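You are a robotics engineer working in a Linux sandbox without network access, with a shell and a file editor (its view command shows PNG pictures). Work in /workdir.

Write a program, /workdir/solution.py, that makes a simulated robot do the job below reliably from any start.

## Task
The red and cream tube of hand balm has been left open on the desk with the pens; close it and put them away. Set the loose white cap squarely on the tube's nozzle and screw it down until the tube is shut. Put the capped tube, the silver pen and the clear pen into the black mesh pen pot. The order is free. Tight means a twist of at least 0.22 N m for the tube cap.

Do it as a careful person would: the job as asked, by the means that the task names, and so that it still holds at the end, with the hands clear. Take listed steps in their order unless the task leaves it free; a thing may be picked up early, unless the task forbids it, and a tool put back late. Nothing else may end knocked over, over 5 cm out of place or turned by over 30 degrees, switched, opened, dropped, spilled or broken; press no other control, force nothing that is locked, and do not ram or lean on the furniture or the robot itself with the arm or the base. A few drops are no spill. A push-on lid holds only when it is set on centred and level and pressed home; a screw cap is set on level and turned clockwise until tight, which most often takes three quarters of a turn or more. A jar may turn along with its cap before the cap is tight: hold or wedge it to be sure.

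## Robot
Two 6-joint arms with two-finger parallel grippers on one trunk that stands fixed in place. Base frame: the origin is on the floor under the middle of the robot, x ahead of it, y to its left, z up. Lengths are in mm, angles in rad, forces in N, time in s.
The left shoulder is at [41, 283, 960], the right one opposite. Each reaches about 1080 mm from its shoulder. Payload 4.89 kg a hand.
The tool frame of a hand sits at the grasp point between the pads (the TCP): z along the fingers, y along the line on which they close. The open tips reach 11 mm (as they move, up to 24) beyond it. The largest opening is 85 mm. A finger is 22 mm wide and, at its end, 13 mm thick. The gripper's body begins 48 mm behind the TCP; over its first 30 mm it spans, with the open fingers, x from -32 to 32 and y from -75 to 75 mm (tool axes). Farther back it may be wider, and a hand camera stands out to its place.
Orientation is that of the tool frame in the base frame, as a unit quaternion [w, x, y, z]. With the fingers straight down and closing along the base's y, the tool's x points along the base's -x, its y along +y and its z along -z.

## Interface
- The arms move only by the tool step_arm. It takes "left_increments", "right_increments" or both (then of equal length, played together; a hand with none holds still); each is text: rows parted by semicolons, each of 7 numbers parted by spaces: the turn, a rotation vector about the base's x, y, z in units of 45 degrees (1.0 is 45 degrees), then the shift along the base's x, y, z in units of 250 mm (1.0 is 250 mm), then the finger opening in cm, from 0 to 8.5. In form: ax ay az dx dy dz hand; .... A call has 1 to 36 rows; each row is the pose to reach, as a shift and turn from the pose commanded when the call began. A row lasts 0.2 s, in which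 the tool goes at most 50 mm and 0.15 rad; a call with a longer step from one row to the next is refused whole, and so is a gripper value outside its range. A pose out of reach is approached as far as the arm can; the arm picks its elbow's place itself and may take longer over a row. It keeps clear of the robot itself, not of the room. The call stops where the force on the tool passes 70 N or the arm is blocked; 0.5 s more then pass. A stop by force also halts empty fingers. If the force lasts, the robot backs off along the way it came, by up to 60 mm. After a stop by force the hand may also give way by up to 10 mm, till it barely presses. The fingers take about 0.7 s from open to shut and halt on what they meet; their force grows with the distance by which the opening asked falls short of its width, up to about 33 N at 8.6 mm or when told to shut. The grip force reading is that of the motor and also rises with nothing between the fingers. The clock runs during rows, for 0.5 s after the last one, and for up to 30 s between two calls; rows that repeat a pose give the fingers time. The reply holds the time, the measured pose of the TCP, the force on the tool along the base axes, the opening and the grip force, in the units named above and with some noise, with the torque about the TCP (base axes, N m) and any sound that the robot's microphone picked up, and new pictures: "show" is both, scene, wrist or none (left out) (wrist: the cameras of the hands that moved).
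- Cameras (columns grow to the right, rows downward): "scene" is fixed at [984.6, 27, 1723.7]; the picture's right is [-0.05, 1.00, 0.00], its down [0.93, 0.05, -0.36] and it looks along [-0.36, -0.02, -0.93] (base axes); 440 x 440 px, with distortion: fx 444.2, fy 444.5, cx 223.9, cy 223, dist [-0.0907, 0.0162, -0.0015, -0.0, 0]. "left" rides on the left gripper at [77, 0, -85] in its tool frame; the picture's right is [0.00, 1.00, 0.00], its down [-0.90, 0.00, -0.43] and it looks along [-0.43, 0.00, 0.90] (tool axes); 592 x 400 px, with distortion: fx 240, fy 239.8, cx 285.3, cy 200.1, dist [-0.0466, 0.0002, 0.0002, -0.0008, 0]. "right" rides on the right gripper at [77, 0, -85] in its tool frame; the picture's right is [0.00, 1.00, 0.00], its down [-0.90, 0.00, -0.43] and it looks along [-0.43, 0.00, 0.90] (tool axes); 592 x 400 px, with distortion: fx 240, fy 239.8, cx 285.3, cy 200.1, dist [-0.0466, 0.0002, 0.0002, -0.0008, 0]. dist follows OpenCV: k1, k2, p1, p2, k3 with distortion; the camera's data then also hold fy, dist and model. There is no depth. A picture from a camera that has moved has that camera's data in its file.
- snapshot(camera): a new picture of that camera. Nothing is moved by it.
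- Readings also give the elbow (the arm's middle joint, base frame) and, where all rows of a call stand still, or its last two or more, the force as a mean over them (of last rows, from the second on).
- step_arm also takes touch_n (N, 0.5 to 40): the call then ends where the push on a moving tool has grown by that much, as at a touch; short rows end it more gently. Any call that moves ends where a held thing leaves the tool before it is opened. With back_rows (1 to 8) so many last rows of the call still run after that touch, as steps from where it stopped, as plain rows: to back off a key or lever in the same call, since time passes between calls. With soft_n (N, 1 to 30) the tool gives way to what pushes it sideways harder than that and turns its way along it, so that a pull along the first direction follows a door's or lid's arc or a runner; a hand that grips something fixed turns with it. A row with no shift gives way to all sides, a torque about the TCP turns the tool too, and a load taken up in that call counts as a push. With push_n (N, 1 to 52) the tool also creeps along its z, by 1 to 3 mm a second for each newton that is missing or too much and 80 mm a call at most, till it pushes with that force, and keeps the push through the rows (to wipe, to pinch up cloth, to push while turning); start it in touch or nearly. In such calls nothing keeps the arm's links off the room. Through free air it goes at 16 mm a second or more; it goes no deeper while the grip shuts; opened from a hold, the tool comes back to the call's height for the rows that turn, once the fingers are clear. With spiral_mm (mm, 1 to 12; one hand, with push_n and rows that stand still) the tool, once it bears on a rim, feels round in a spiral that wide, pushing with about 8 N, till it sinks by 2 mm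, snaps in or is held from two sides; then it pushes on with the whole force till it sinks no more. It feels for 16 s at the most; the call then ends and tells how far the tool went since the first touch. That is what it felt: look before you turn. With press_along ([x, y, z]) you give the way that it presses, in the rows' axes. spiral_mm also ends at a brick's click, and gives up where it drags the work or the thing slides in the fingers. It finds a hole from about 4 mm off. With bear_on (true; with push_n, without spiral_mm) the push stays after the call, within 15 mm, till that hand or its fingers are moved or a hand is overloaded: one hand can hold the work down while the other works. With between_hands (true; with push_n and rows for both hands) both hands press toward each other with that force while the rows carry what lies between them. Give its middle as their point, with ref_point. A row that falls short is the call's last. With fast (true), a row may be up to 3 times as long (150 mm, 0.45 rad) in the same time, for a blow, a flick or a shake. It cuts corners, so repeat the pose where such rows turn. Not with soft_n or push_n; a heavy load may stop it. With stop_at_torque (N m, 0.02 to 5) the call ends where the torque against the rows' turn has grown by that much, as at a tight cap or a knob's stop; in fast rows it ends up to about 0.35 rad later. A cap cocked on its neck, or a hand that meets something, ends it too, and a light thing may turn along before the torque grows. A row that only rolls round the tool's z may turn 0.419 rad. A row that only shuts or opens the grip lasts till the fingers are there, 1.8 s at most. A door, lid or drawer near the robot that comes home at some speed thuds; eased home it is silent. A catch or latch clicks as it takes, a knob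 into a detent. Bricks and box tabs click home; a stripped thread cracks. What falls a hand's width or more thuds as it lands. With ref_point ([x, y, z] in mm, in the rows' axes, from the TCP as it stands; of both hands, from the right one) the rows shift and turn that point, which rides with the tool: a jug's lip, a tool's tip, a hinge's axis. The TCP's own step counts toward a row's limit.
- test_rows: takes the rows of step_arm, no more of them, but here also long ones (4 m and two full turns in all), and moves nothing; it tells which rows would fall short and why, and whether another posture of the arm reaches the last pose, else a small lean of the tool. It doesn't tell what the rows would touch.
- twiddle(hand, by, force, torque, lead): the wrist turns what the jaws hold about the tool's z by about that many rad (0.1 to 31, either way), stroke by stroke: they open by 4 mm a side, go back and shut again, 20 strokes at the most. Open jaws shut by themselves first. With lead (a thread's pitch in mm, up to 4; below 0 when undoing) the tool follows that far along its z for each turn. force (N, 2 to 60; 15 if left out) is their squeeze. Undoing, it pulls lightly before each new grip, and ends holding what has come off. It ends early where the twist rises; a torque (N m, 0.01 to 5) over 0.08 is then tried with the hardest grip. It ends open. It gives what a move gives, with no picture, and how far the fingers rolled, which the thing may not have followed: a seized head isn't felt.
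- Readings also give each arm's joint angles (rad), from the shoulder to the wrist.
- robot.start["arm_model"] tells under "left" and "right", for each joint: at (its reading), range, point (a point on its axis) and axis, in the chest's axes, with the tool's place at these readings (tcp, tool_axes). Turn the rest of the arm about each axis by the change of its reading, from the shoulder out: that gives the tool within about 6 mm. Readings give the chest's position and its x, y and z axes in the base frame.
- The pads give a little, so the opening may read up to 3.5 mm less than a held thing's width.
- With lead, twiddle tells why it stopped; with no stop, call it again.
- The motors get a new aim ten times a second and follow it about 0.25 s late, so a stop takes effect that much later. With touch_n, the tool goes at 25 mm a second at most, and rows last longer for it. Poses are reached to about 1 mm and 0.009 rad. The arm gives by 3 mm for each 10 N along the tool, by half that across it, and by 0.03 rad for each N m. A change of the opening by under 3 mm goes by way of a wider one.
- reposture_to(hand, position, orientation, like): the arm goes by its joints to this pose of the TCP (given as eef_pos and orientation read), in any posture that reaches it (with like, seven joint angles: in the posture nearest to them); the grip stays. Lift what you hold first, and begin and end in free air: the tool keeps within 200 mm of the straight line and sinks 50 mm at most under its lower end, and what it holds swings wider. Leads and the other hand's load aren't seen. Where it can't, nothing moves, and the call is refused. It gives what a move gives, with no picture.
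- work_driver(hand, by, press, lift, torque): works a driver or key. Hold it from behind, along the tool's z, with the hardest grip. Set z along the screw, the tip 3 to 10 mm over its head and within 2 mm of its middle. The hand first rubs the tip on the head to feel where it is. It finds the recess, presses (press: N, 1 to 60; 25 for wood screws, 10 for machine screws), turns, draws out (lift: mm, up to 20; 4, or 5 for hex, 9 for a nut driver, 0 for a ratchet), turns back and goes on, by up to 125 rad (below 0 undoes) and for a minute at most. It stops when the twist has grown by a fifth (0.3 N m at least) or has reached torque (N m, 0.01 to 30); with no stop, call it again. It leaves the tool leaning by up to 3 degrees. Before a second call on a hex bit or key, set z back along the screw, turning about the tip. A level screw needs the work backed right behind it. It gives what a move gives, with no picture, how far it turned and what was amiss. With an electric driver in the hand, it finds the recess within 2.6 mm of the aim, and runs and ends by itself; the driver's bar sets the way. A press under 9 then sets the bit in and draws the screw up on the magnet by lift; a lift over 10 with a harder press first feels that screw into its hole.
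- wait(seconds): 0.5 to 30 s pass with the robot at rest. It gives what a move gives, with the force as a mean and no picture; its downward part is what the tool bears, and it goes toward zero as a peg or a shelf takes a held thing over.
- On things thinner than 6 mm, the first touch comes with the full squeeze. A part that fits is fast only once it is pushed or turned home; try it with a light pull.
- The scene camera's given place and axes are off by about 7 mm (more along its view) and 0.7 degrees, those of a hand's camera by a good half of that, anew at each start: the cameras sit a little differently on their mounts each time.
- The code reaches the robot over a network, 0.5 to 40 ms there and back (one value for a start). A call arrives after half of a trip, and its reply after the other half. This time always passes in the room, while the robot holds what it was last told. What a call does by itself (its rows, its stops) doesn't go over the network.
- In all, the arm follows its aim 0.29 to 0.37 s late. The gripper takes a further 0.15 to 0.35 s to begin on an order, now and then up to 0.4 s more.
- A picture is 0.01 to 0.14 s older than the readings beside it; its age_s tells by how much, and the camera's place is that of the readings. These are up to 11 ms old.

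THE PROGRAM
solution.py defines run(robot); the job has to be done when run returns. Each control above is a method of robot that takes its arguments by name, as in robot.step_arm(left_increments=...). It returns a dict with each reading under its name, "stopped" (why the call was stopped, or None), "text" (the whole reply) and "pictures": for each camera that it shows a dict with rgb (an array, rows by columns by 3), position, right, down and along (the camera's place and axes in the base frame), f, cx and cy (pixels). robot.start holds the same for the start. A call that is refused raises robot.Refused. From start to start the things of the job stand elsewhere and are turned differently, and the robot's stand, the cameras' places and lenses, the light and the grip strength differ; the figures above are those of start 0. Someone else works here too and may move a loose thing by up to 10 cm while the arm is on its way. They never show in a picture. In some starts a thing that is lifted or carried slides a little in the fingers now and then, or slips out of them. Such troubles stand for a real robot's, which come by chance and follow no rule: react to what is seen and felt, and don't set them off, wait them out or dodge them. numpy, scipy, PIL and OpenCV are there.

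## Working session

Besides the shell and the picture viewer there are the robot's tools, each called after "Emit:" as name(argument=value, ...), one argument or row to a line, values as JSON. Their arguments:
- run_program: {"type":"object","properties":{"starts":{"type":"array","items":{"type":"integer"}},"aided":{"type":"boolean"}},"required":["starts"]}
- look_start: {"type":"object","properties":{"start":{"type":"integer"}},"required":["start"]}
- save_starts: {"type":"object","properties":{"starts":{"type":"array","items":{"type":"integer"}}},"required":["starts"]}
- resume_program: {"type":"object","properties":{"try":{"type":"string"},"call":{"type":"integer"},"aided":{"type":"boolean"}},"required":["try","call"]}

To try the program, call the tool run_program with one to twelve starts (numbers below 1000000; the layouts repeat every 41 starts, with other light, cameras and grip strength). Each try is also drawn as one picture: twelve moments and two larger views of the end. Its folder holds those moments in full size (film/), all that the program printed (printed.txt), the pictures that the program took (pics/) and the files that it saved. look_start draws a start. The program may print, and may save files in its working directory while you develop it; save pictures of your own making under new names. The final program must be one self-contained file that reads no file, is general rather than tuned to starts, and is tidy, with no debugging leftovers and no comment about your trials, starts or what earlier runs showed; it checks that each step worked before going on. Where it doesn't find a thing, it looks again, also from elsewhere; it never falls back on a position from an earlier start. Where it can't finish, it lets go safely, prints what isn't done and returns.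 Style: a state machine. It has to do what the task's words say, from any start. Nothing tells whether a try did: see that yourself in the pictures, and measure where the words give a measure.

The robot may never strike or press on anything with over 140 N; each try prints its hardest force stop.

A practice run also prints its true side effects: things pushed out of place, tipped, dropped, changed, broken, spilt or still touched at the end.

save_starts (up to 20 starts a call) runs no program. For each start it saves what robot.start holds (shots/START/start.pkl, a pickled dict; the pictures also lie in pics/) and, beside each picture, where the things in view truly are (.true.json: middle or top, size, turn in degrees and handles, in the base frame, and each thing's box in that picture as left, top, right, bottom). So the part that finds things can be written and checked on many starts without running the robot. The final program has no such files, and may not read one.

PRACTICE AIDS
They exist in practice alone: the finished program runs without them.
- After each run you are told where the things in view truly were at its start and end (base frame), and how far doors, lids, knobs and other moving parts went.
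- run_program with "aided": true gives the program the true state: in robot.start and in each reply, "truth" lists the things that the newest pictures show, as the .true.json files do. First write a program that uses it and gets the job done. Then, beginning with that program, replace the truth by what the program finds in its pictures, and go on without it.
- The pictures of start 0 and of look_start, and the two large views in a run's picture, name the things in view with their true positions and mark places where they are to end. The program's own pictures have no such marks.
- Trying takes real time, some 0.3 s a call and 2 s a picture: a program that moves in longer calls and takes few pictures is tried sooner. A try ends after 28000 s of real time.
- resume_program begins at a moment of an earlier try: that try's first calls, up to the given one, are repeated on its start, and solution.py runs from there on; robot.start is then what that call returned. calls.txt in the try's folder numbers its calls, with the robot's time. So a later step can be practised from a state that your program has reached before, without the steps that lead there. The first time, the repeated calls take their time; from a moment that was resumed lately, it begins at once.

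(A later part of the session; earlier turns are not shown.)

```bash
cd /workdir; cat src/00_head.py src/10_view.py src/30_room.py
```

```text
"""Cap the hand balm tube, then put it and both pens into the mesh pen pot.

The scene camera finds the things; the hand cameras, calibrated on the desk's grain, measure them from close by.
Every move is checked against a model of the arms and of the room before it is played. A state machine picks the
next step from what is seen, so a thing that was moved or has slipped is simply found and taken again.
Lengths are in mm and angles in degrees; joint angles and rotation vectors are in rad.
"""
import contextlib
import functools
import itertools
from dataclasses import dataclass, replace

import cv2
import numpy as np
from scipy import ndimage
from scipy.optimize import least_squares
from scipy.spatial.distance import cdist
from scipy.spatial.transform import Rotation

X, Y, Z = np.eye(3)
DOWN = np.diag([-1.0, 1.0, -1.0])           # fingers straight down, hand camera on the robot's side

# The things of the job.
CAP_RADIUS, CAP_HEIGHT = 12.0, 15.0
POT_RADIUS, POT_HEIGHT, POT_FLOOR = 40.0, 98.0, 3.0
PEN_RADIUS, PEN_LENGTH = 4.5, 153.0
TUBE_SLOPE = 7.7                            # a lying tube rests on its seam and its shoulder
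TUBE_TAIL, TUBE_SHOULDER = -43.0, 42.5      # along the tube's axis, from the middle of its body
TUBE_BANDS = (-32.3, -15.5, 15.0)           # red to cream, cream to red, red to cream
NOZZLE_FOOT, NOZZLE_TOP, NOZZLE_RADIUS = 46.0, 53.7, 5.2
CAP_SET_ON, CAP_SHUT = 49.6, 46.2           # the cap's rim when it rests on the thread, and when it is shut
TIGHT = 0.22                                # N m
DESK_HEIGHT = 750.0                         # a first guess; the survey measures it


class Setback(Exception):
    """A step did not go as planned; the state machine recovers and looks again."""


# ---------------------------------------------------------------------------------------------------- geometry

def unit(v):
    return np.asarray(v, float) / np.linalg.norm(v, axis=-1, keepdims=True)


def cross(a, b):
    return np.array([a[1] * b[2] - a[2] * b[1], a[2] * b[0] - a[0] * b[2], a[0] * b[1] - a[1] * b[0]])


def turn(axis, degrees):
    return Rotation.from_rotvec(unit(axis) * np.radians(degrees)).as_matrix()


def rotvec(R):
    return Rotation.from_matrix(R).as_rotvec()


def turned(a, b):
    """The angle between two orientations, in rad."""
    return np.arccos(np.clip(((a * b).sum() - 1) / 2, -1, 1))


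def frame(z, x):
    """The axes, as columns, with this z and an x as near as possible to the given one."""
    z = unit(z)
    x = unit(x - z * (x @ z))
    return np.column_stack([x, cross(z, x), z])


def heading(degrees):
    return np.array([np.cos(np.radians(degrees)), np.sin(np.radians(degrees)), 0.0])


def bearing(v):
    return np.degrees(np.arctan2(v[1], v[0]))


def angle_between(a, b):
    return np.degrees(np.arccos(np.clip(unit(a) @ unit(b), -1, 1)))


def flat_distance(a, b):
    return np.linalg.norm((np.asarray(a) - b)[..., :2], axis=-1)


def segment_distance(points, a, b):
    t = np.clip((points - a) @ (b - a) / max((b - a) @ (b - a), 1e-9), 0, 1)
    return np.linalg.norm(points - a - t[..., None] * (b - a), axis=-1)


def grid(origin, u, v, us, vs):
    """Points origin + a u + b v, with a along the rows and b along the columns."""
    return origin + np.multiply.outer(us, u)[:, None] + np.multiply.outer(vs, v)[None]


def circle(centre, axes, radius, count):
    a = np.linspace(0, 2 * np.pi, count, endpoint=False)
    return centre + radius * (np.outer(np.cos(a), axes[:, 0]) + np.outer(np.sin(a), axes[:, 1]))


@dataclass(eq=False)
class Pose:
    p: np.ndarray
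    R: np.ndarray

    def __matmul__(self, other):
        return Pose(self.p + self.R @ other.p, self.R @ other.R)

    def inverse(self):
        return Pose(-self.R.T @ self.p, self.R.T)

    def apply(self, points):
        return self.p + np.asarray(points, float) @ self.R.T

    def shifted(self, by):
        return Pose(self.p + by, self.R)

    def nudged(self, x):
        """Shifted by x[:3] along its own axes and turned by x[3:] (degrees) about them."""
        return self @ Pose(np.array(x[:3], float), Rotation.from_rotvec(np.radians(x[3:])).as_matrix())

    @property
    def z(self):
        return self.R[:, 2]


# ---------------------------------------------------------------------------------------------------- pictures

class View:
    """A picture with its camera's pose, put right by the mount error (shift and turn in the camera's axes)."""

    def __init__(self, picture, mount=np.zeros(6)):
        axes = frame(np.array(picture["along"], float), np.array(picture["right"], float))
        self.given = Pose(np.array(picture["position"], float), axes)
        self.pose = self.given.nudged(mount)
        self.K = np.array([[picture["f"], 0, picture["cx"]], [0, picture.get("fy", picture["f"]), picture["cy"]],
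                           [0, 0, 1]], float)
        self.dist = np.array(picture.get("dist", np.zeros(5)), float)
        rgb = np.asarray(picture["rgb"], np.float32)
        self.rgb = rgb * (45.0 / np.median(rgb[..., 1])) ** 0.5
        self.free = np.ones(rgb.shape[:2], np.float32)

    def hide(self, solids, balls):
        """Mark what the robot covers: convex solids, given by their corners, and spheres."""
        for corners in solids:
            if ((corners - self.pose.p) @ self.pose.z > 10).all():
                cv2.fillConvexPoly(self.free, cv2.convexHull(np.int32(np.round(self.project(corners)))), 0)
        for *centre, radius in balls:
            sight = centre - self.pose.p
            if sight @ self.pose.z > radius + 10:
                rim = circle(centre, frame(sight, self.pose.R[:, 0]), radius, 12)
                cv2.fillConvexPoly(self.free, cv2.convexHull(np.int32(self.project(rim))), 0)

    def project(self, points):
        q = (np.asarray(points, float) - self.pose.p) @ self.pose.R
        depth = np.maximum(q[..., 2], 1e-3)
        x, y = np.clip(q[..., 0] / depth, -1.9, 1.9), np.clip(q[..., 1] / depth, -1.9, 1.9)
        k1, k2, p1, p2, k3 = self.dist
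        r = np.minimum(x * x + y * y, 3.6)
        gain = 1 + r * (k1 + r * (k2 + r * k3))
        u = x * gain + 2 * p1 * x * y + p2 * (r + 2 * x * x)
        v = y * gain + p1 * (r + 2 * y * y) + 2 * p2 * x * y
        return np.stack([self.K[0, 0] * u + self.K[0, 2], self.K[1, 1] * v + self.K[1, 2]], -1)

    def rays(self, pixels):
        """Directions in the camera's own axes."""
        flat = cv2.undistortPoints(np.asarray(pixels, float).reshape(-1, 1, 2), self.K, self.dist).reshape(-1, 2)
        return np.column_stack([flat, np.ones(len(flat))])

    def colours(self, pixels):
        """The colours at a 2-D array of pixels, and where the picture shows the room there."""
        u, v = pixels[..., 0].astype(np.float32), pixels[..., 1].astype(np.float32)
        seen = cv2.remap(self.free, u, v, cv2.INTER_LINEAR, borderValue=0) > 0.99
        return cv2.remap(self.rgb, u, v, cv2.INTER_LINEAR, borderMode=cv2.BORDER_REPLICATE), seen

    def sample(self, points):
        return self.colours(self.project(points))


def log_colours(rgb):
    return np.moveaxis(np.log(rgb + 8.0), -1, 0)


def lightness(rgb):
    """High on white and cream, low on wood, red and black."""
    _, g, b = log_colours(rgb)
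    return (g + b) / 2


def greyness(rgb):
    """Near 0 on white, grey and black, well under 0 on wood."""
    r, _, b = log_colours(rgb)
    return b - r


def crimson(rgb):
    """High on the tube's red, near 0 on wood and on grey."""
    r, g, b = log_colours(rgb)
    return r + b - 2 * g


def meet_plane(pose, rays, height):
    d = rays @ pose.R.T
    return pose.p + d * ((height - pose.p[2]) / d[:, 2])[:, None]


def grain(view, points, scale):
    """The desk's fine texture at these points as an 8-bit picture, and where it is well inside the view."""
    rgb, seen = view.sample(points)
    level = cv2.GaussianBlur(np.log(rgb.sum(-1) + 20), (0, 0), scale)
    detail = level - cv2.GaussianBlur(level, (0, 0), 7)
    detail /= np.sqrt(cv2.GaussianBlur(detail ** 2, (0, 0), 10)) + 0.02
    return np.clip(128 + 60 * detail, 0, 255).astype(np.uint8), ndimage.binary_erosion(seen, iterations=12)


def match_grain(a, b, points, scale=1.2):
    """Rays of views a and b that meet at the same spots of the desk; points is a grid on its surface."""
    (first, inside_a), (second, inside_b) = grain(a, points, scale), grain(b, points, scale)
    inside = (inside_a & inside_b).astype(np.uint8)
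    corners = cv2.goodFeaturesToTrack(first, 250, 0.02, 9, mask=inside, blockSize=9)
    if corners is None:
        return np.zeros((0, 3)), np.zeros((0, 3))
    there, found, _ = cv2.calcOpticalFlowPyrLK(first, second, corners, None, winSize=(25, 25), maxLevel=2)
    back, _, _ = cv2.calcOpticalFlowPyrLK(second, first, there, None, winSize=(25, 25), maxLevel=2)
    good = (found.ravel() == 1) & (np.linalg.norm(back - corners, axis=-1).ravel() < 0.4)
    if not good.any():
        return np.zeros((0, 3)), np.zeros((0, 3))
    du, dv = points[0, 1] - points[0, 0], points[1, 0] - points[0, 0]
    spots = [points[0, 0] + np.outer(c[good, 0, 0], du) + np.outer(c[good, 0, 1], dv) for c in (corners, there)]
    return a.rays(a.project(spots[0])), b.rays(b.project(spots[1]))


def calibrate(views, hands, centre, height):
    """The mount errors of the hand cameras and the desk's height that make all views agree on the desk's grain.

    hands[i] is 0 or 1 and tells which camera took views[i]. Returns the two mounts, the height and the misfit.
    """
    x = np.r_[np.zeros(12), height]
    spread = np.r_[np.tile([4, 4, 4, 0.4, 0.4, 0.4], 2), 30]
    for softness in (1.5, 0.5, 0.35):
        points = grid(np.r_[centre[:2], x[12]], X, Y, np.arange(-170, 190.0), np.arange(-260, 260.0))
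        pairs = [(i, j, *match_grain(views[i], views[j], points))
                 for i, j in itertools.combinations(range(len(views)), 2)
                 if hands[i] == hands[j] or j - i == hands.count(0)]

        def misfit(x):
            poses = [v.given.nudged(x[6 * h:6 * h + 6]) for v, h in zip(views, hands)]
            gaps = [(meet_plane(poses[i], a, x[12]) - meet_plane(poses[j], b, x[12]))[:, :2].ravel()
                    for i, j, a, b in pairs]
            return np.concatenate(gaps + [0.5 * (x - np.r_[np.zeros(12), height]) / spread])

        fit = least_squares(misfit, x, loss="cauchy", f_scale=softness, x_scale=spread, max_nfev=25)
        x = fit.x
        for view, hand in zip(views, hands):
            view.pose = view.given.nudged(x[6 * hand:6 * hand + 6])
    return x[:6], x[6:12], x[12], np.median(np.abs(fit.fun))


def align_scene(scene, views, centre):
    """The scene camera's mount error, from the desk's grain as the calibrated hand views show it."""
    mount, spread = np.zeros(6), np.array([7, 7, 12, 0.7, 0.7, 0.7])
    points = grid(centre, X, Y, np.arange(-190, 220.0, 1.6), np.arange(-330, 330.0, 1.6))
    for softness in (3.0, 1.0, 0.7):
        pairs = [(view, *match_grain(scene, view, points, scale=1.6)) for view in views]
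        rays = np.vstack([a for _, a, _ in pairs])
        spots = np.vstack([meet_plane(view.pose, b, centre[2]) for view, _, b in pairs])

        def misfit(x):
            return np.r_[(meet_plane(scene.given.nudged(x), rays, centre[2]) - spots)[:, :2].ravel(), x / spread]

        mount = least_squares(misfit, mount, loss="cauchy", f_scale=softness, x_scale=spread, max_nfev=25).x
        scene.pose = scene.given.nudged(mount)
    return mount


# ---------------------------------------------------------------------------------------------------- the room

@dataclass(eq=False)
class Thing:
    """A thing of the job. The z of its pose runs to the nozzle, the pen's button, the cap's top or the pot's rim."""
    kind: str
    pose: Pose
    length: float = 0.0         # pens only
    capped: bool = False        # the tube only
    score: float = 0.0          # how well the picture matched

    @property
    def p(self):
        return self.pose.p

    @property
    def axis(self):
        return self.pose.z

    def at(self, along):
        return self.p + np.multiply.outer(along, self.axis)

    def moved(self, pose):
        return replace(self, pose=pose)

    def balls(self):
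        """Spheres (x, y, z, radius) that cover the thing."""
        if self.kind == "pen":
            return spheres(self.at(np.linspace(-0.5, 0.5, 21) * self.length), PEN_RADIUS + 1)
        if self.kind == "cap":
            return spheres(self.at([0.0]), CAP_RADIUS + 2)
        along = np.linspace(TUBE_TAIL + 3, TUBE_SHOULDER + 6, 10)
        width, depth = tube_section(along)
        radius = np.maximum(depth, 4)
        side = np.outer(width - radius, self.pose.R[:, 0])
        return np.vstack([spheres(self.at(along) + k * side, radius) for k in (-1, 0, 1)])


def spheres(centres, radius):
    return np.column_stack([centres, np.broadcast_to(radius, len(centres))])


def tube_section(along):
    """Half the width and half the thickness of the tube's body at this place on its axis."""
    ends = [TUBE_TAIL, TUBE_SHOULDER]
    return np.interp(along, ends, [18.0, 11.5]), np.interp(along, ends, [1.0, 11.5])


def lying(kind, place, yaw, desk, **details):
    """A thing that lies on the desk with its axis toward this bearing."""
    height = {"pen": PEN_RADIUS, "tube": 6.3, "cap": CAP_RADIUS}[kind]
    slope = np.radians(TUBE_SLOPE if kind == "tube" else 0)
    axes = frame(heading(yaw) * np.cos(slope) + Z * np.sin(slope), heading(yaw + 90))
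    return Thing(kind, Pose(np.r_[place[:2], desk + height], axes), **details)


def standing(kind, place, desk, up=Z):
    return Thing(kind, Pose(np.r_[place[:2], desk + {"cap": CAP_HEIGHT / 2, "pot": 0}[kind]], frame(up, X)))


class Room:
    """The furniture, placed by the desk's origin (on its front edge), and the things last seen on the desk."""

    # Boxes: middle (x, y), yaw, size (x, y), bottom and top, all from the desk's origin.
    FURNITURE = np.array([
        [400, 0, 0, 800, 1800, -60, 0],         # desk top
        [151, -424, 32, 350, 248, 0, 22],       # closed laptop
        [155, 583, 43, 266, 380, 0, 22],        # open laptop
        [385, -179, -10, 180, 200, 0, 3],       # mouse pad
        [382, -160, 15, 115, 70, 0, 40],        # mouse
        [455, 12, 0, 120, 190, 0, 50],          # audio interface
        [351, 220, 0, 82, 82, 0, 8],            # note pad
        [440, 350, 0, 130, 200, 0, 15],         # hub and cables
        [335, 435, 0, 100, 100, 0, 15],         # plugs
        [271, 694, 43, 90, 380, 0, 260],        # the open laptop's screen
        [600, 0, 0, 376, 1800, 60, 155],        # shelf
        [600, 0, 0, 290, 1800, 0, 520],         # monitor
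        [399, -376, -22, 230, 180, 110, 520],   # loudspeaker
    ], float)
    FLAT = slice(1, 7)

    def __init__(self, origin):
        self.origin = np.array(origin, float)
        self.things = []            # on the desk
        self.stowed = []            # in the pot
        self.pot = None

    @property
    def desk(self):
        return self.origin[2]

    def update(self, old, new):
        """Put a thing on the desk in the place of another; either may be None."""
        if (old or new).kind == "pot":
            self.pot = new
        else:
            self.things = [thing for thing in self.things if thing is not old] + ([new] if new else [])

    @contextlib.contextmanager
    def supposing(self, old, new):
        before = self.things, self.pot
        self.update(old, new)
        try:
            yield
        finally:
            self.things, self.pot = before

    def find(self, kind):
        return [thing for thing in self.things if thing.kind == kind]

    @staticmethod
    def box_distances(points, boxes):
        """Signed distances from points, given from the desk's origin, to each of the boxes (last axis)."""
        x, y, yaw, size_x, size_y, bottom, top = boxes.T
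        dx, dy, z = points[..., :1] - x, points[..., 1:2] - y, points[..., 2:3]
        c, s = np.cos(np.radians(yaw)), np.sin(np.radians(yaw))
        gaps = np.stack([np.abs(c * dx + s * dy) - size_x / 2, np.abs(c * dy - s * dx) - size_y / 2,
                         np.maximum(bottom - z, z - top)])
        return np.linalg.norm(np.maximum(gaps, 0), axis=0) + np.minimum(gaps.max(0), 0)

    def from_clutter(self, points, higher_than=0.0):
        """How far these places on the desk are from the clutter that stands on it."""
        local = (np.asarray(points, float) - self.origin) * [1, 1, 0] + Z
        return self.box_distances(local, self.FURNITURE[self.FURNITURE[:, 6] > higher_than]).min(-1)

    def from_edge(self, points):
        return np.asarray(points)[..., 0] - self.origin[0]

    def pot_distance(self, points, height=POT_HEIGHT):
        side, top = flat_distance(points, self.pot.p) - POT_RADIUS - 1, points[..., 2] - self.desk - height
        return np.hypot(np.maximum(side, 0), np.maximum(top, 0)) + np.minimum(np.maximum(side, top), 0)

    def clearance(self, balls, but=(), others=np.zeros((0, 4))):
        """The least gap from these spheres to the furniture, to the things (except `but`) and to other spheres."""
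        points, radii = balls[:, :3], balls[:, 3]
        gaps = self.box_distances(points - self.origin, self.FURNITURE).min(-1)
        if self.pot and self.pot not in but:
            gaps = np.minimum(gaps, self.pot_distance(points))
        others = np.vstack([others] + [thing.balls() for thing in self.things + self.stowed if thing not in but])
        reach = others[:, 3:] + radii.max() + 30
        near = others[((others[:, :3] > points.min(0) - reach) & (others[:, :3] < points.max(0) + reach)).all(1)]
        if len(near):
            gaps = np.minimum(gaps, (cdist(points, near[:, :3]) - near[:, 3]).min(1))
        return (gaps - radii).min()
```

```bash
cd /workdir; cat src/40_arm.py src/45_move.py
```

```text
# ---------------------------------------------------------------------------------------------------- the arms

CAMERA = np.array([77.0, 0.0, -85.0])       # in the tool's axes


def tip_reach(opening):
    """How far the fingertips stand out beyond the TCP."""
    return np.sqrt(57.0 ** 2 - (opening / 2 - 6) ** 2) - 32.8


def hand_boxes(opening):
    """Boxes (low and high corner, tool axes) that cover the fingers and the gripper's body."""
    w, tip = opening / 2, tip_reach(opening)
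    finger = [((-11, w, tip - 40), (11, w + 13, tip)), ((-18, w, tip - 70), (18, w + 36, tip - 38)),
              ((-12, 50, -50), (12, 75, -28))]
    mirrored = [((a[0], -b[1], a[2]), (b[0], -a[1], b[2])) for a, b in finger]
    return finger + mirrored + [((-32, -75, -85), (32, 75, -48))]


@functools.lru_cache(None)
def hand_balls(opening):
    """Points on the hand and on its camera, as spheres without a radius."""
    parts = []
    for low, high in hand_boxes(opening) + [((54, -20, -108), (100, 20, -62))]:
        steps = [np.linspace(a, b, int(np.ceil((b - a) / 14)) + 1) for a, b in zip(low, high)]
        points = np.array(list(itertools.product(*steps)))
        parts.append(points[((points == low) | (points == high)).any(1)])
    return spheres(np.vstack(parts), 0.0)


def carried(pose, balls):
    return spheres(pose.apply(balls[:, :3]), balls[:, 3])


class Kinematics:
    """One arm's joints. The right arm is the left one mirrored."""
    SHOULDER = np.array([60.0, 420.0, 960.0])
    UPPER, FORE, WRIST_1, WRIST_2, TOOL = 425.0, 392.0, 134.0, 100.0, 242.1
    LOW = np.array([-2.9, -1.6, 0.15, -1.1, 0.17, -3.0])      # inside the limits, and off the singular poses
    HIGH = np.array([2.9, 1.9, 2.8, 4.7, 2.9, 3.0])

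    def __init__(self, side):
        self.mirror = np.array([1.0, side, 1.0])
        self.shoulder = self.SHOULDER * self.mirror

    def mirrored(self, pose):
        return Pose(pose.p * self.mirror, pose.R * np.outer(self.mirror, self.mirror))

    @staticmethod
    def plane(swing):
        """The way out along the arm, and the axis of its shoulder, elbow and first wrist joint."""
        return np.array([np.cos(swing), -np.sin(swing), 0]), np.array([np.sin(swing), np.cos(swing), 0])

    def joints(self, pose, limits=True):
        """The joint angles that reach this pose, or None."""
        pose = self.mirrored(pose)
        x, z = pose.R[:, 0], pose.z
        wrist = pose.p - self.TOOL * z - self.SHOULDER
        swing = -np.arctan2(wrist[1], wrist[0]) - np.arcsin(min(self.WRIST_1 / np.hypot(*wrist[:2]), 1))
        out, side = self.plane(swing)
        pitch = np.arctan2(-z @ out, -z[2])
        link = out * np.cos(pitch) - Z * np.sin(pitch)
        far, high = (wrist - self.WRIST_2 * link) @ np.column_stack([out, Z])
        cosine = (far ** 2 + high ** 2 - self.UPPER ** 2 - self.FORE ** 2) / (2 * self.UPPER * self.FORE)
        elbow = np.arccos(np.clip(cosine, -1, 1))
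        lift = np.arctan2(far, high) - np.arctan2(self.FORE * np.sin(elbow), self.UPPER + self.FORE * np.cos(elbow))
        q = np.array([swing, lift, elbow, lift + elbow - pitch, np.arccos(np.clip(-z @ side, -1, 1)),
                      np.arctan2(x @ cross(z, link), -x @ link)])
        return q if not limits or ((q > self.LOW) & (q < self.HIGH)).all() else None

    def chain(self, q):
        """The elbow, the three wrist joints and the tool's pose."""
        out, side = self.plane(q[0])
        pitch = q[1] + q[2] - q[3]
        link = out * np.cos(pitch) - Z * np.sin(pitch)
        z = np.sin(q[4]) * (-out * np.sin(pitch) - Z * np.cos(pitch)) - np.cos(q[4]) * side
        x = np.sin(q[5]) * cross(z, link) - np.cos(q[5]) * link
        steps = [self.SHOULDER + self.UPPER * (out * np.sin(q[1]) + Z * np.cos(q[1])),
                 self.FORE * (out * np.sin(q[1] + q[2]) + Z * np.cos(q[1] + q[2])),
                 -self.WRIST_1 * side, self.WRIST_2 * link, self.TOOL * z]
        places = np.cumsum(steps, 0)
        return places[:4] * self.mirror, self.mirrored(Pose(places[4], np.column_stack([x, cross(z, x), z])))

    def link_balls(self, q):
        """Spheres that cover the forearm, the wrist and the hand's housing."""
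        (elbow, first, second, third), tool = self.chain(q)
        runs = [(elbow, first, 9, 55), (first + 0.1 * (first - second), second, 4, 58),
                (second + 0.2 * (second - third), third, 4, 54),
                (third - 20 * tool.z, tool.p - 105 * tool.z, 7, np.linspace(54, 44, 7))]
        return np.vstack([spheres(np.linspace(a, b, count), radius) for a, b, count, radius in runs])

    def line(self, a, b, step=45.0, spin=0.13):
        """Poses from a to b, one for each row: the TCP goes straight, and the tool turns as the joints would."""
        start, end = self.joints(a, limits=False), self.joints(b, limits=False)
        count = 1
        while True:
            poses = [a] + [Pose(a.p + t * (b.p - a.p), self.chain(start + t * (end - start))[1].R)
                           for t in np.arange(1, count) / count] + [b]
            need = max(max(np.linalg.norm(v.p - u.p) / step, turned(u.R, v.R) / spin)
                       for u, v in zip(poses, poses[1:]))
            if need <= 1:
                return poses[1:]
            count = max(count + 1, int(np.ceil(count * need)))


class Arm(Kinematics):
    """One arm with its hand, what it holds, and its moves."""
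    MARGIN = 15.0

    def __init__(self, body, name, side):
        super().__init__(side)
        self.body, self.name = body, name
        self.grip = 85.0            # the opening that is asked for
        self.load = None            # the held thing, in the tool's axes
        self.home = Pose(np.array([480.0, 330.0 * side, 1080.0]), DOWN)

    @property
    def other(self):
        return self.body.right if self is self.body.left else self.body.left

    @property
    def pose(self):
        w, x, y, z = self.body.readings[self.name + "_orientation"]
        return Pose(np.array(self.body.readings[self.name + "_eef_pos"], float),
                    Rotation.from_quat([x, y, z, w]).as_matrix())

    @property
    def opening(self):
        return self.body.readings[self.name + "_gripper_width"]

    @property
    def held(self):
        """The held thing where it is now."""
        return self.load.moved(self.pose @ self.load.pose)

    def hold(self, thing):
        self.load = thing.moved(self.pose.inverse() @ thing.pose)

    # ------------------------------------------------------------------------------------------ planning

    def stance(self, pose=None, opening=None, load=None):
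        """The arm at a pose, by default as it is now."""
        if pose is None:
            return Stance(self, self.pose, self.opening, self.load)
        return Stance(self, pose, self.opening if opening is None else opening, load)

    def route(self, start, goal, but=(), beside=None):
        """The rows of a short way from one stance to a pose that keeps clear of everything, or None."""
        beside = (beside or self.other.stance()).balls()

        def gap(pose):
            return replace(start, pose=pose).gap(but, beside)

        ends = [(start.pose.p, gap(start.pose)), (goal.p, gap(goal))]

        def clear(pose):
            return gap(pose) >= min(self.MARGIN, *(g - 1.5 + 0.15 * np.linalg.norm(pose.p - p) for p, g in ends))

        def ways_out(pose):
            inward = unit((self.shoulder - pose.p) * [1, 1, 0])
            shifts = [45 * Z, 110 * Z, -70 * pose.z, -150 * pose.z, 110 * Z + 70 * inward, 190 * Z + 150 * inward]
            return [[]] + [[p] for p in map(pose.shifted, shifts) if gap(p) > self.MARGIN / 2]

        @functools.lru_cache(None)
        def leg(a, b):
            poses = self.line(a, b)
            return poses if all(map(clear, poses[len(poses) // 2:] + poses[:len(poses) // 2])) else None

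        if ends[1][1] < 0:
            return None
        if leg(start.pose, goal):
            return leg(start.pose, goal)
        middles = [[]] if start.load else [[], [self.home]]
        ways = [[start.pose, *a, *m, *b, goal]
                for a, m, b in itertools.product(ways_out(start.pose), middles, ways_out(goal))]
        for way in sorted(ways, key=lambda way: sum(np.linalg.norm(b.p - a.p) for a, b in zip(way, way[1:]))):
            if all(leg(a, b) for a, b in zip(way, way[1:])):
                return [pose for a, b in zip(way, way[1:]) for pose in leg(a, b)]
        return None

    # ------------------------------------------------------------------------------------------ moving

    def play(self, poses, **options):
        """Run these poses as rows. Returns why they were stopped, or None."""
        base = self.pose
        for first in range(0, len(poses), 22):
            part = poses[first:first + 22]
            rows = [(*rotvec(p.R @ base.R.T) / (np.pi / 4), *(p.p - base.p) / 250, self.grip / 10) for p in part]
            text = "; ".join(" ".join(f"{value:.5f}" for value in row) for row in rows)
            stopped = self.body.call("step_arm", **{self.name + "_increments": text}, **options)["stopped"]
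            if stopped:
                return stopped
            base = part[-1]
        return None

    def follow(self, poses):
        stopped = self.play(poses + poses[-1:] * 2)
        if stopped:
            raise Setback(f"the {self.name} hand was stopped: {stopped}")
        if np.linalg.norm(self.pose.p - poses[-1].p) > 12:
            raise Setback(f"the {self.name} hand fell short of its aim")

    def go(self, goal, but=()):
        """Travel to a pose by a way that is clear."""
        if np.linalg.norm(self.pose.p - goal.p) > 2 or turned(self.pose.R, goal.R) > 0.01:
            poses = self.route(self.stance(), goal, but)
            if poses is None:
                raise Setback(f"the {self.name} hand has no clear way")
            self.follow(poses)

    def slide(self, goal, step=20.0):
        """A short straight move that its planner has checked."""
        self.follow(self.line(self.pose, goal, step))

    def settle(self, goal, tolerance=0.5):
        """A short straight move, repeated until the reading agrees."""
        for _ in range(3):
            if np.linalg.norm(self.pose.p - goal.p) < tolerance and turned(self.pose.R, goal.R) < 0.006:
                return
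            self.slide(goal)

    def feel(self, shift, force, step=2.0):
        """Creep by this shift. Returns whether the hand touched something on the way."""
        stopped = self.play(self.line(self.pose, self.pose.shifted(shift), step), touch_n=force)
        if stopped and "force on the tool" not in stopped:
            raise Setback(f"the {self.name} hand was stopped: {stopped}")
        return bool(stopped)

    def fingers(self, opening):
        self.grip = opening
        self.play([self.pose] * 3)

    def release(self, opening):
        self.load = None
        self.fingers(opening)


@dataclass
class Stance:
    """An arm as it stands, or might stand."""
    arm: Arm
    pose: Pose
    opening: float
    load: Thing = None

    def shifted(self, by):
        return replace(self, pose=self.pose.shifted(by))

    def balls(self):
        parts = [self.arm.link_balls(self.arm.joints(self.pose, limits=False)),
                 carried(self.pose, hand_balls(round(min(self.opening, 85))))]
        return np.vstack(parts + ([carried(self.pose, self.load.balls())] if self.load else []))

    def gap(self, but=(), beside=np.zeros((0, 4))):
        """The least gap to the room (except the things in `but`) and to the spheres beside; -inf if out of reach.

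        A load also has to stay inside the desk's edge, and the cap or the open tube off the pot, lest it slip.
        """
        if self.arm.joints(self.pose) is None:
            return -np.inf
        room = self.arm.body.room
        gap = room.clearance(self.balls(), but, beside)
        if self.load:
            place = self.pose.apply(self.load.p)
            gap = min(gap, room.from_edge(place) - 15)
            if room.pot and self.load.kind != "pen" and not self.load.capped:
                gap = min(gap, flat_distance(place, room.pot.p) - POT_RADIUS - 15)
        return gap


class Body:
    """The robot's controls, its newest readings and its cameras."""

    def __init__(self, robot):
        self.robot = robot
        self.readings = dict(robot.start)
        self.left, self.right = Arm(self, "left", 1), Arm(self, "right", -1)
        self.mounts = {camera: np.zeros(6) for camera in ("scene", "left", "right")}
        self.room = None

    def call(self, control, **arguments):
        try:
            reply = getattr(self.robot, control)(**arguments)
        except self.robot.Refused as refusal:
            raise Setback(f"{control} was refused: {refusal}") from refusal
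        self.readings.update(reply)
        return reply

    def view(self, camera):
        """A new picture, with the parts of it marked that the arms cover."""
        view = View(self.call("snapshot", camera=camera)["pictures"][camera], self.mounts[camera])
        for arm in (self.left, self.right):
            solids = [arm.pose.apply(list(itertools.product(*zip(*box)))) for box in hand_boxes(arm.opening)]
            view.hide(solids, arm.link_balls(arm.joints(arm.pose, limits=False)))
        return view
```

```bash
cd /workdir; cat src/50_find.py src/55_fit.py
```

```text
# ---------------------------------------------------------------------------------------------------- finding

class Map:
    """A square of a picture, laid flat at some height and seen from above; rows run along x, columns along y."""

    def __init__(self, view, centre, half, step):
        self.step = step
        span = np.arange(-round(half / step), round(half / step) + 1) * step
        self.points = grid(np.array(centre, float), X, Y, span, span)
        self.rgb, self.seen = view.sample(self.points)

    def mean(self, values, along, across):
        """The mean over boxes of this size, which lie along the columns."""
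        return cv2.blur(values, (self.cells(along), self.cells(across)))

    def filled(self, values):
        """The values, with their median where the room isn't seen."""
        return np.where(self.seen, values, np.median(values[self.seen]) if self.seen.any() else 0).astype(np.float32)

    def cells(self, length):
        return 2 * int(length / self.step / 2) + 1

    def ahead(self, values, along=0.0, across=0.0):
        return np.roll(values, (-round(across / self.step), -round(along / self.step)), (0, 1))

    def disc(self, diameter):
        return cv2.getStructuringElement(cv2.MORPH_ELLIPSE, (self.cells(diameter),) * 2)

    def sweep(self, layers, allowed, response, yaws):
        """The best score, place and bearing of a pattern that `response` looks for along the columns."""
        size, best = self.seen.shape, (-np.inf, None, None)
        stack = np.dstack([allowed, *layers]).astype(np.float32)
        for yaw in yaws:
            warp = cv2.getRotationMatrix2D(((size[0] - 1) / 2,) * 2, 90 - yaw, 1)
            inside, *turned_layers = cv2.split(cv2.warpAffine(stack, warp, size))
            score = np.where(inside > 0.5, response(*turned_layers), -np.inf)
            row, column = np.unravel_index(score.argmax(), size)
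            if score[row, column] > best[0]:
                v, u = cv2.invertAffineTransform(warp) @ [column, row, 1]
                best = (float(score[row, column]), self.points[0, 0] + self.step * np.array([u, v, 0]), yaw)
        return best


def find_desk(views, height):
    """The desk's origin: the shift of the furniture model that best explains where bare wood is seen."""
    step, slack, votes = 3.0, 66, 0.0
    points = grid(np.array([0, 0, height]), X, Y, np.arange(450, 1250, step), np.arange(-650, 650, step))
    for view in views:
        rgb, seen = view.sample(points)
        colour = greyness(rgb)
        wood = np.percentile(colour[seen & (np.abs(points[..., 1]) < 200) & (points[..., 0] > 750)], 30)
        votes = votes + seen * np.clip((wood + 0.3 - colour) / 0.15, -1, 1)
    model = grid(Z, X, Y, np.arange(-60, 400, step), np.arange(-450, 450, step))
    bare = (model[..., 0] > 0) & (Room.box_distances(model, Room.FURNITURE[Room.FLAT]).min(-1) > 0)
    match = cv2.matchTemplate(np.float32(votes), np.float32(2.0 * bare - 1), cv2.TM_CCORR)
    row, column = np.unravel_index(match.argmax(), match.shape)
    return points[row, column] - model[0, 0] * [1, 1, 0]


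def on_desk(room, top):
    """The places of a map where a loose thing can lie: on the bare desk or on the mouse pad."""
    local = top.points - room.origin
    return top.seen & (local[..., 0] > 0) & (local[..., 0] < 420) & (room.from_clutter(top.points, 5) > 4) \
        & (local[..., 1] > -380) & (local[..., 1] < 550)


def apart(top, known, gap):
    """The places of a map that are this far from the known things."""
    free = np.ones(top.seen.shape, np.uint8)
    for thing in known:
        for *point, radius in thing.balls():
            row, column = np.round((point - top.points[0, 0])[:2] / top.step).astype(int)
            cv2.circle(free, (int(column), int(row)), round((radius + gap) / top.step), 0, -1)
    return free > 0


def spot_tube(view, room, centre, half, step):
    """The lying tube, by its red band between two cream ones."""
    top = Map(view, np.r_[centre[:2], room.desk + 12], half, step)

    def response(light, red):
        front, middle, rear = (top.ahead(top.mean(light, size, 14), at) for at, size in ((28, 20), (0, 22), (-24, 10)))
        beside = np.maximum(*(top.ahead(top.mean(light, 20, 6), 28, side) for side in (-19, 19)))
        band, seam = top.mean(red, 22, 16), top.ahead(top.mean(red, 6, 22), -38)
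        cream = np.maximum(*(top.ahead(top.mean(red, 10, 14), at) for at in (28, -24)))
        return np.minimum.reduce([front - middle, rear - middle, 1.5 * (band - cream)]) \
            + 0.3 * np.minimum(front - beside, 1) + 0.5 * np.minimum(seam - cream, 1)

    score, place, yaw = top.sweep([lightness(top.rgb), crimson(top.rgb)], on_desk(room, top), response,
                                  range(0, 360, 8))
    return lying("tube", place, yaw, room.desk, score=score) if score > 0.6 else None


def spot_cap(view, room, centre, half, step, known=()):
    """The cap: a white patch of its size that isn't part of a known thing."""
    top = Map(view, np.r_[centre[:2], room.desk + 11], half, step)
    white = top.filled(np.log(top.rgb.min(-1) + 8))
    patch = cv2.morphologyEx(white, cv2.MORPH_OPEN, top.disc(13))
    score = cv2.GaussianBlur(patch - cv2.morphologyEx(patch, cv2.MORPH_OPEN, top.disc(44)), (0, 0), 5 / step)
    allowed = on_desk(room, top) & apart(top, known, 7)
    row, column = np.unravel_index(np.where(allowed, score, 0).argmax(), score.shape)
    cap = standing("cap", top.points[row, column], room.desk)
    cap.score = float(score[row, column] * allowed[row, column])
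    return cap if cap.score > 0.8 else None


def pen_colour(rgb):
    """How much a colour differs from the wood's as a pen's does: greyer, and often lighter."""
    return greyness(rgb) + 0.25 * lightness(rgb)


def spot_pens(view, room, centre, half, step, known=(), most=2):
    """Pens, as straight grey ridges with wood on both sides; which end is which is left open."""
    top = Map(view, np.r_[centre[:2], room.desk + PEN_RADIUS], half, step)
    colour, allowed, pens = pen_colour(top.rgb), on_desk(room, top), []

    def response(colour, usable):
        line = top.mean(colour, 6, 5)
        ridge = line - np.maximum(top.ahead(line, 0, -9), top.ahead(line, 0, 9))
        return top.mean(np.clip(ridge, -0.1, 0.45) * usable, 130, 0)

    for _ in range(most):
        usable = allowed & apart(top, [*known, *pens], 3)
        score, place, yaw = top.sweep([colour, usable], allowed, response, range(0, 180, 4))
        if score < 0.16:
            break
        pens.append(lying("pen", place, yaw, room.desk, length=PEN_LENGTH, score=score))
    return pens


def spot_pot(view, room, centre, half, step):
    """The pot, by its dark floor and by the dark ring of its rim."""
    floor, rim = (Map(view, np.r_[centre[:2], room.desk + h], half, step) for h in (POT_FLOOR, POT_HEIGHT))
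    radius = np.hypot(*np.mgrid[-50:50.1:step, -50:50.1:step])
    score = 0.0
    for top, inner, outer in ((floor, (0, 37), (43, 49)), (rim, (37, 41), (43, 48))):
        wood = top.filled(np.log(top.rgb[..., 0] + 8) - greyness(top.rgb))
        wood = np.minimum(wood, np.median(wood))
        dark, light = (np.float32((radius >= a) & (radius <= b)) for a, b in (inner, outer))
        score = score + cv2.filter2D(wood, -1, light / light.sum() - dark / dark.sum())
    score = score * (room.from_clutter(floor.points) > 30) * (room.from_edge(floor.points) > 10)
    row, column = np.unravel_index(score.argmax(), score.shape)
    pot = standing("pot", floor.points[row, column], room.desk)
    pot.score = float(score[row, column])
    return pot if pot.score > 0.5 else None


# ---------------------------------------------------------------------------------------------------- measuring
#
# An outline is a list of (points, outward, colour): points in the thing's own axes that should lie on an edge in the
# picture, the way out across that edge, and a measure of colour that falls that way.

STRIP = 0.5


def pale(rgb):
    return (rgb[..., 1] + rgb[..., 2]) / 2


def rosy(rgb):
    return rgb[..., 0] + rgb[..., 2] - 2 * rgb[..., 1]


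def grey(rgb):
    return 1.5 * (rgb[..., 2] - rgb[..., 0])



def flanks(eye, along, width, depth):
    """Where the sight from the eye grazes elliptic sections at these places on the z axis, and the way out there."""
    along, width, depth = np.broadcast_arrays(along, width, depth)
    u, v = eye[0] / width, eye[1] / depth
    angles = np.arctan2(v, u) + np.multiply.outer([-1, 1], np.arccos(1 / np.maximum(np.hypot(u, v), 1.001)))
    c, s = np.cos(angles), np.sin(angles)
    points = np.stack([width * c, depth * s, np.broadcast_to(along, c.shape)], -1).reshape(-1, 3)
    return points, unit(np.stack([c / width, s / depth, 0 * c], -1).reshape(-1, 3))


def end_edge(eye, height, radius, facing, count=28):
    """The part of a cylinder's end that is seen against the background; facing is 1 for its top, -1 for its foot."""
    outward = circle(np.zeros(3), np.eye(3), 1.0, count)
    points = radius * outward + height * Z
    shown = (((eye - points) * outward).sum(1) > 0) != (facing * (eye[2] - height) > 0)
    return points[shown], outward[shown] + facing * Z


def cylinder_outline(eye, low, high, radius, colour, count=28):
    return [(*edge, colour) for edge in (flanks(eye, np.linspace(low + 1.5, high - 1.5, 5), radius, radius),
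                                         end_edge(eye, low, radius, -1, count), end_edge(eye, high, radius, 1, count))]


def tube_outline(eye, capped):
    tail, (first, second, third), shoulder = TUBE_TAIL, TUBE_BANDS, TUBE_SHOULDER
    edges = []
    for low, high, colour in ((first, second, pale), (second, third, rosy), (third, shoulder, pale)):
        along = np.arange(low + 2.5, high - 1, 3)
        edges.append((*flanks(eye, along, *tube_section(along)), colour))
    for along, way in ((first, -1), (second, 1), (third, -1)):
        width, depth = tube_section(along)
        outward = circle(np.zeros(3), np.eye(3), 1.0, 24)
        points = outward * [width, depth, 0] + along * Z
        shown = (unit(eye - points) * unit(outward / [width, depth, 1])).sum(1) > 0.45
        edges.append((points[shown], np.tile(way * Z, (shown.sum(), 1)), pale))
    if capped:
        return edges + cylinder_outline(eye, CAP_SHUT, CAP_SHUT + CAP_HEIGHT, CAP_RADIUS, pale)[::2]
    points, outward = end_edge(eye, shoulder, 11.5, 1, 20)
    beside = np.abs(points @ cross(Z, unit(eye * [1, 1, 0]))) > NOZZLE_RADIUS + 1.5
    edges.append((points[beside], outward[beside], pale))
    if abs(unit(eye - NOZZLE_TOP * Z)[2]) < 0.65:
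        edges += cylinder_outline(eye, NOZZLE_FOOT + 1, NOZZLE_TOP, NOZZLE_RADIUS, pale, 12)[::2]
    return edges


def outline(thing, eye):
    eye = thing.pose.inverse().apply(eye)
    if thing.kind == "tube":
        return tube_outline(eye, thing.capped)
    if thing.kind == "cap":
        return cylinder_outline(eye, -CAP_HEIGHT / 2, CAP_HEIGHT / 2, CAP_RADIUS, pale)
    return cylinder_outline(eye, 0.0, POT_HEIGHT, POT_RADIUS, grey, 60)


def seek_edges(thing, view, reach):
    """For each point of the outline that is in view: its normal in the picture, the edge found along that normal
    within reach (mm), the pixel's size there, and how clear the edge is (0 to 1)."""
    found = []
    for local, outward, colour in outline(thing, view.pose.p):
        if not len(local):
            continue
        points, outward = thing.pose.apply(local), outward @ thing.pose.R.T
        sight = points - view.pose.p
        along = np.cross(np.cross(thing.axis, local @ thing.pose.R.T), sight)
        flank = np.abs(outward @ thing.axis) < 1e-6
        across = np.where(flank[:, None], outward, along * np.sign((along * outward).sum(1))[:, None])
        pixels, size = view.project(points), np.linalg.norm(sight, axis=1) / view.K[0, 0]
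        normals = unit(view.project(points + 0.1 * unit(across)) - pixels)
        offsets = np.arange(-1, 1.001, 1 / 16) * (reach / size.mean() + 2)
        step = offsets[1] - offsets[0]
        rgb, seen = view.colours(pixels[:, None] + offsets[:, None] * normals[:, None])
        fall = -ndimage.gaussian_filter1d(colour(rgb), 0.7 / step, axis=1, order=1, mode="nearest") / step
        best = np.argmax((fall * (1 - 0.4 * (offsets / offsets[-1]) ** 2))[:, 1:-1], 1) + 1
        before, peak, after = (fall[np.arange(len(best)), best + k] for k in (-1, 0, 1))
        offset = offsets[best] + step * np.clip(0.5 * (before - after) / np.minimum(before + after - 2 * peak, -1e-6), -1, 1)
        clear = np.clip((peak - 1.5) / 5, 0, 1)
        found.append(np.column_stack([local, normals, pixels + offset[:, None] * normals, size, clear])[seen[:, 16]])
    found = np.vstack(found)
    return found[:, :3], found[:, 3:5], found[:, 5:7], found[:, 7], found[:, 8]


def fit_outline(thing, views, axes, spread, reaches=(6.0, 3.0, 1.5, 1.2)):
    """Move the thing until its outline lies on the edges in the views.

    `spread` tells how far it may be off: shifts along the given axes and turns about them, through its middle.
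    The score of the result is the share of its outline that lies on clear edges.
    """
    pivot = Pose(thing.p, axes)
    local, spread, x = pivot.inverse() @ thing.pose, np.array(spread, float), np.zeros(6)
    for reach in reaches:
        edges = [seek_edges(thing, view, reach) for view in views]
        clear = np.concatenate([edge[4] for edge in edges])
        if len(clear) < 8:
            return replace(thing, score=0.0)

        def gaps(x):
            pose = pivot.nudged(x * spread) @ local
            return np.concatenate([((view.project(pose.apply(points)) - found) * normals).sum(1) * size
                                   for view, (points, normals, found, size, _) in zip(views, edges)])

        x = least_squares(lambda x: np.r_[gaps(x) * clear, x], x, loss="soft_l1", f_scale=reach / 4, max_nfev=15).x
        thing = thing.moved(pivot.nudged(x * spread) @ local)
    return replace(thing, score=float(np.mean(clear * (np.abs(gaps(x)) < 1.0 + 0.4 * edges[0][3].mean()))))


def fit_on_desk(thing, views):
    """As fit_outline, for a thing that can only shift on the desk and turn on it."""
    spin = 10 if thing.kind != "pot" and abs(thing.axis[2]) < 0.5 else 0
    return fit_outline(thing, views, np.eye(3), [10, 10, 0, 0, 0, spin])


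def pen_strip(pen, view, side):
    """The picture along a pen's line in cells of STRIP mm, with the places along it and across it."""
    along, across = np.arange(-125, 125.01, STRIP), np.arange(-side, side + 0.01, STRIP)
    return *view.sample(grid(pen.p, pen.pose.R[:, 0], pen.axis, across, along)), along, across


def fit_pen_line(pen, view, desk, side):
    """Shift the pen by up to `side` and turn it a little onto the ridge in the picture.

    The score of the result is the share of its visible length that lies on a ridge.
    """
    rgb, seen, along, across = pen_strip(pen, view, side + 18)
    line, flank = cv2.blur(pen_colour(rgb), (7, 15)), round(9 / STRIP)
    ridge = np.maximum(line - np.maximum(np.roll(line, flank, 0), np.roll(line, -flank, 0)), -0.1) * seen
    trials = np.array(list(itertools.product(np.arange(-side, side + 0.1, 0.5), np.linspace(-side, side, 25) / 100)))
    columns = np.flatnonzero(np.abs(along) < pen.length / 2 - 10)
    rows = np.round((trials[:, :1] + trials[:, 1:] * along[columns] - across[0]) / STRIP).astype(int)
    best = np.argmax(ridge[rows, columns].mean(1) - 0.05 * np.abs(trials[:, 1]))
    shown = seen[rows[best], columns]
    score = (ridge[rows[best], columns][shown] > 0.12).mean() if shown.sum() * STRIP > 20 else 0.0
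    offset, slope = trials[best][:, None] * pen.pose.R[:, 0]
    return lying("pen", pen.p + offset, bearing(pen.axis + slope), desk, length=pen.length, score=score)


def measure_pen(pen, view, desk):
    """A pen's line and both its ends from close by, or None. Its button is at the end with the black clip."""
    pen = fit_pen_line(fit_pen_line(pen, view, desk, 9.0), view, desk, 3.0)
    rgb, seen, along, across = pen_strip(pen, view, 12.0)
    colour, seen = pen_colour(rgb), seen[np.abs(across) < 5].all(0)
    ridge = colour[np.abs(across) < 1.6].mean(0) - np.minimum(colour[across < -8].mean(0), colour[across > 8].mean(0))
    level = max(np.median(ridge[np.abs(along) < 50]), 0.05)
    total = np.r_[0, np.cumsum(np.clip(ridge / level - 0.45, -0.45, 0.45) * seen)]
    runs = [(total[n:] - total[:-n], n) for n in range(round(138 / STRIP), round(166 / STRIP))]
    gains, count = max(runs, key=lambda run: run[0].max())
    first = int(gains.argmax())
    if pen.score < 0.6 or not np.pad(seen, 8)[first:first + count + 16].all():
        return None
    value = cv2.blur(np.log(rgb.max(-1) + 8), (15, 1))
    shade = cv2.morphologyEx(value, cv2.MORPH_BLACKHAT, np.ones((13, 1))) - 0.5 * value
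    shade = shade[np.abs(across) < 5.6, first:first + count].max(0)
    clip = slice(round(14 / STRIP), round(42 / STRIP))
    way = 1 if shade[::-1][clip].mean() > shade[clip].mean() else -1
    measure_pen.debug = (rgb[:, max(first - 20, 0):first + count + 20], shade[::-1][clip].mean() - shade[clip].mean())  #DEV
    return lying("pen", pen.at(along[first:first + count].mean()), bearing(way * pen.axis), desk,
                 length=count * STRIP, score=pen.score)
```

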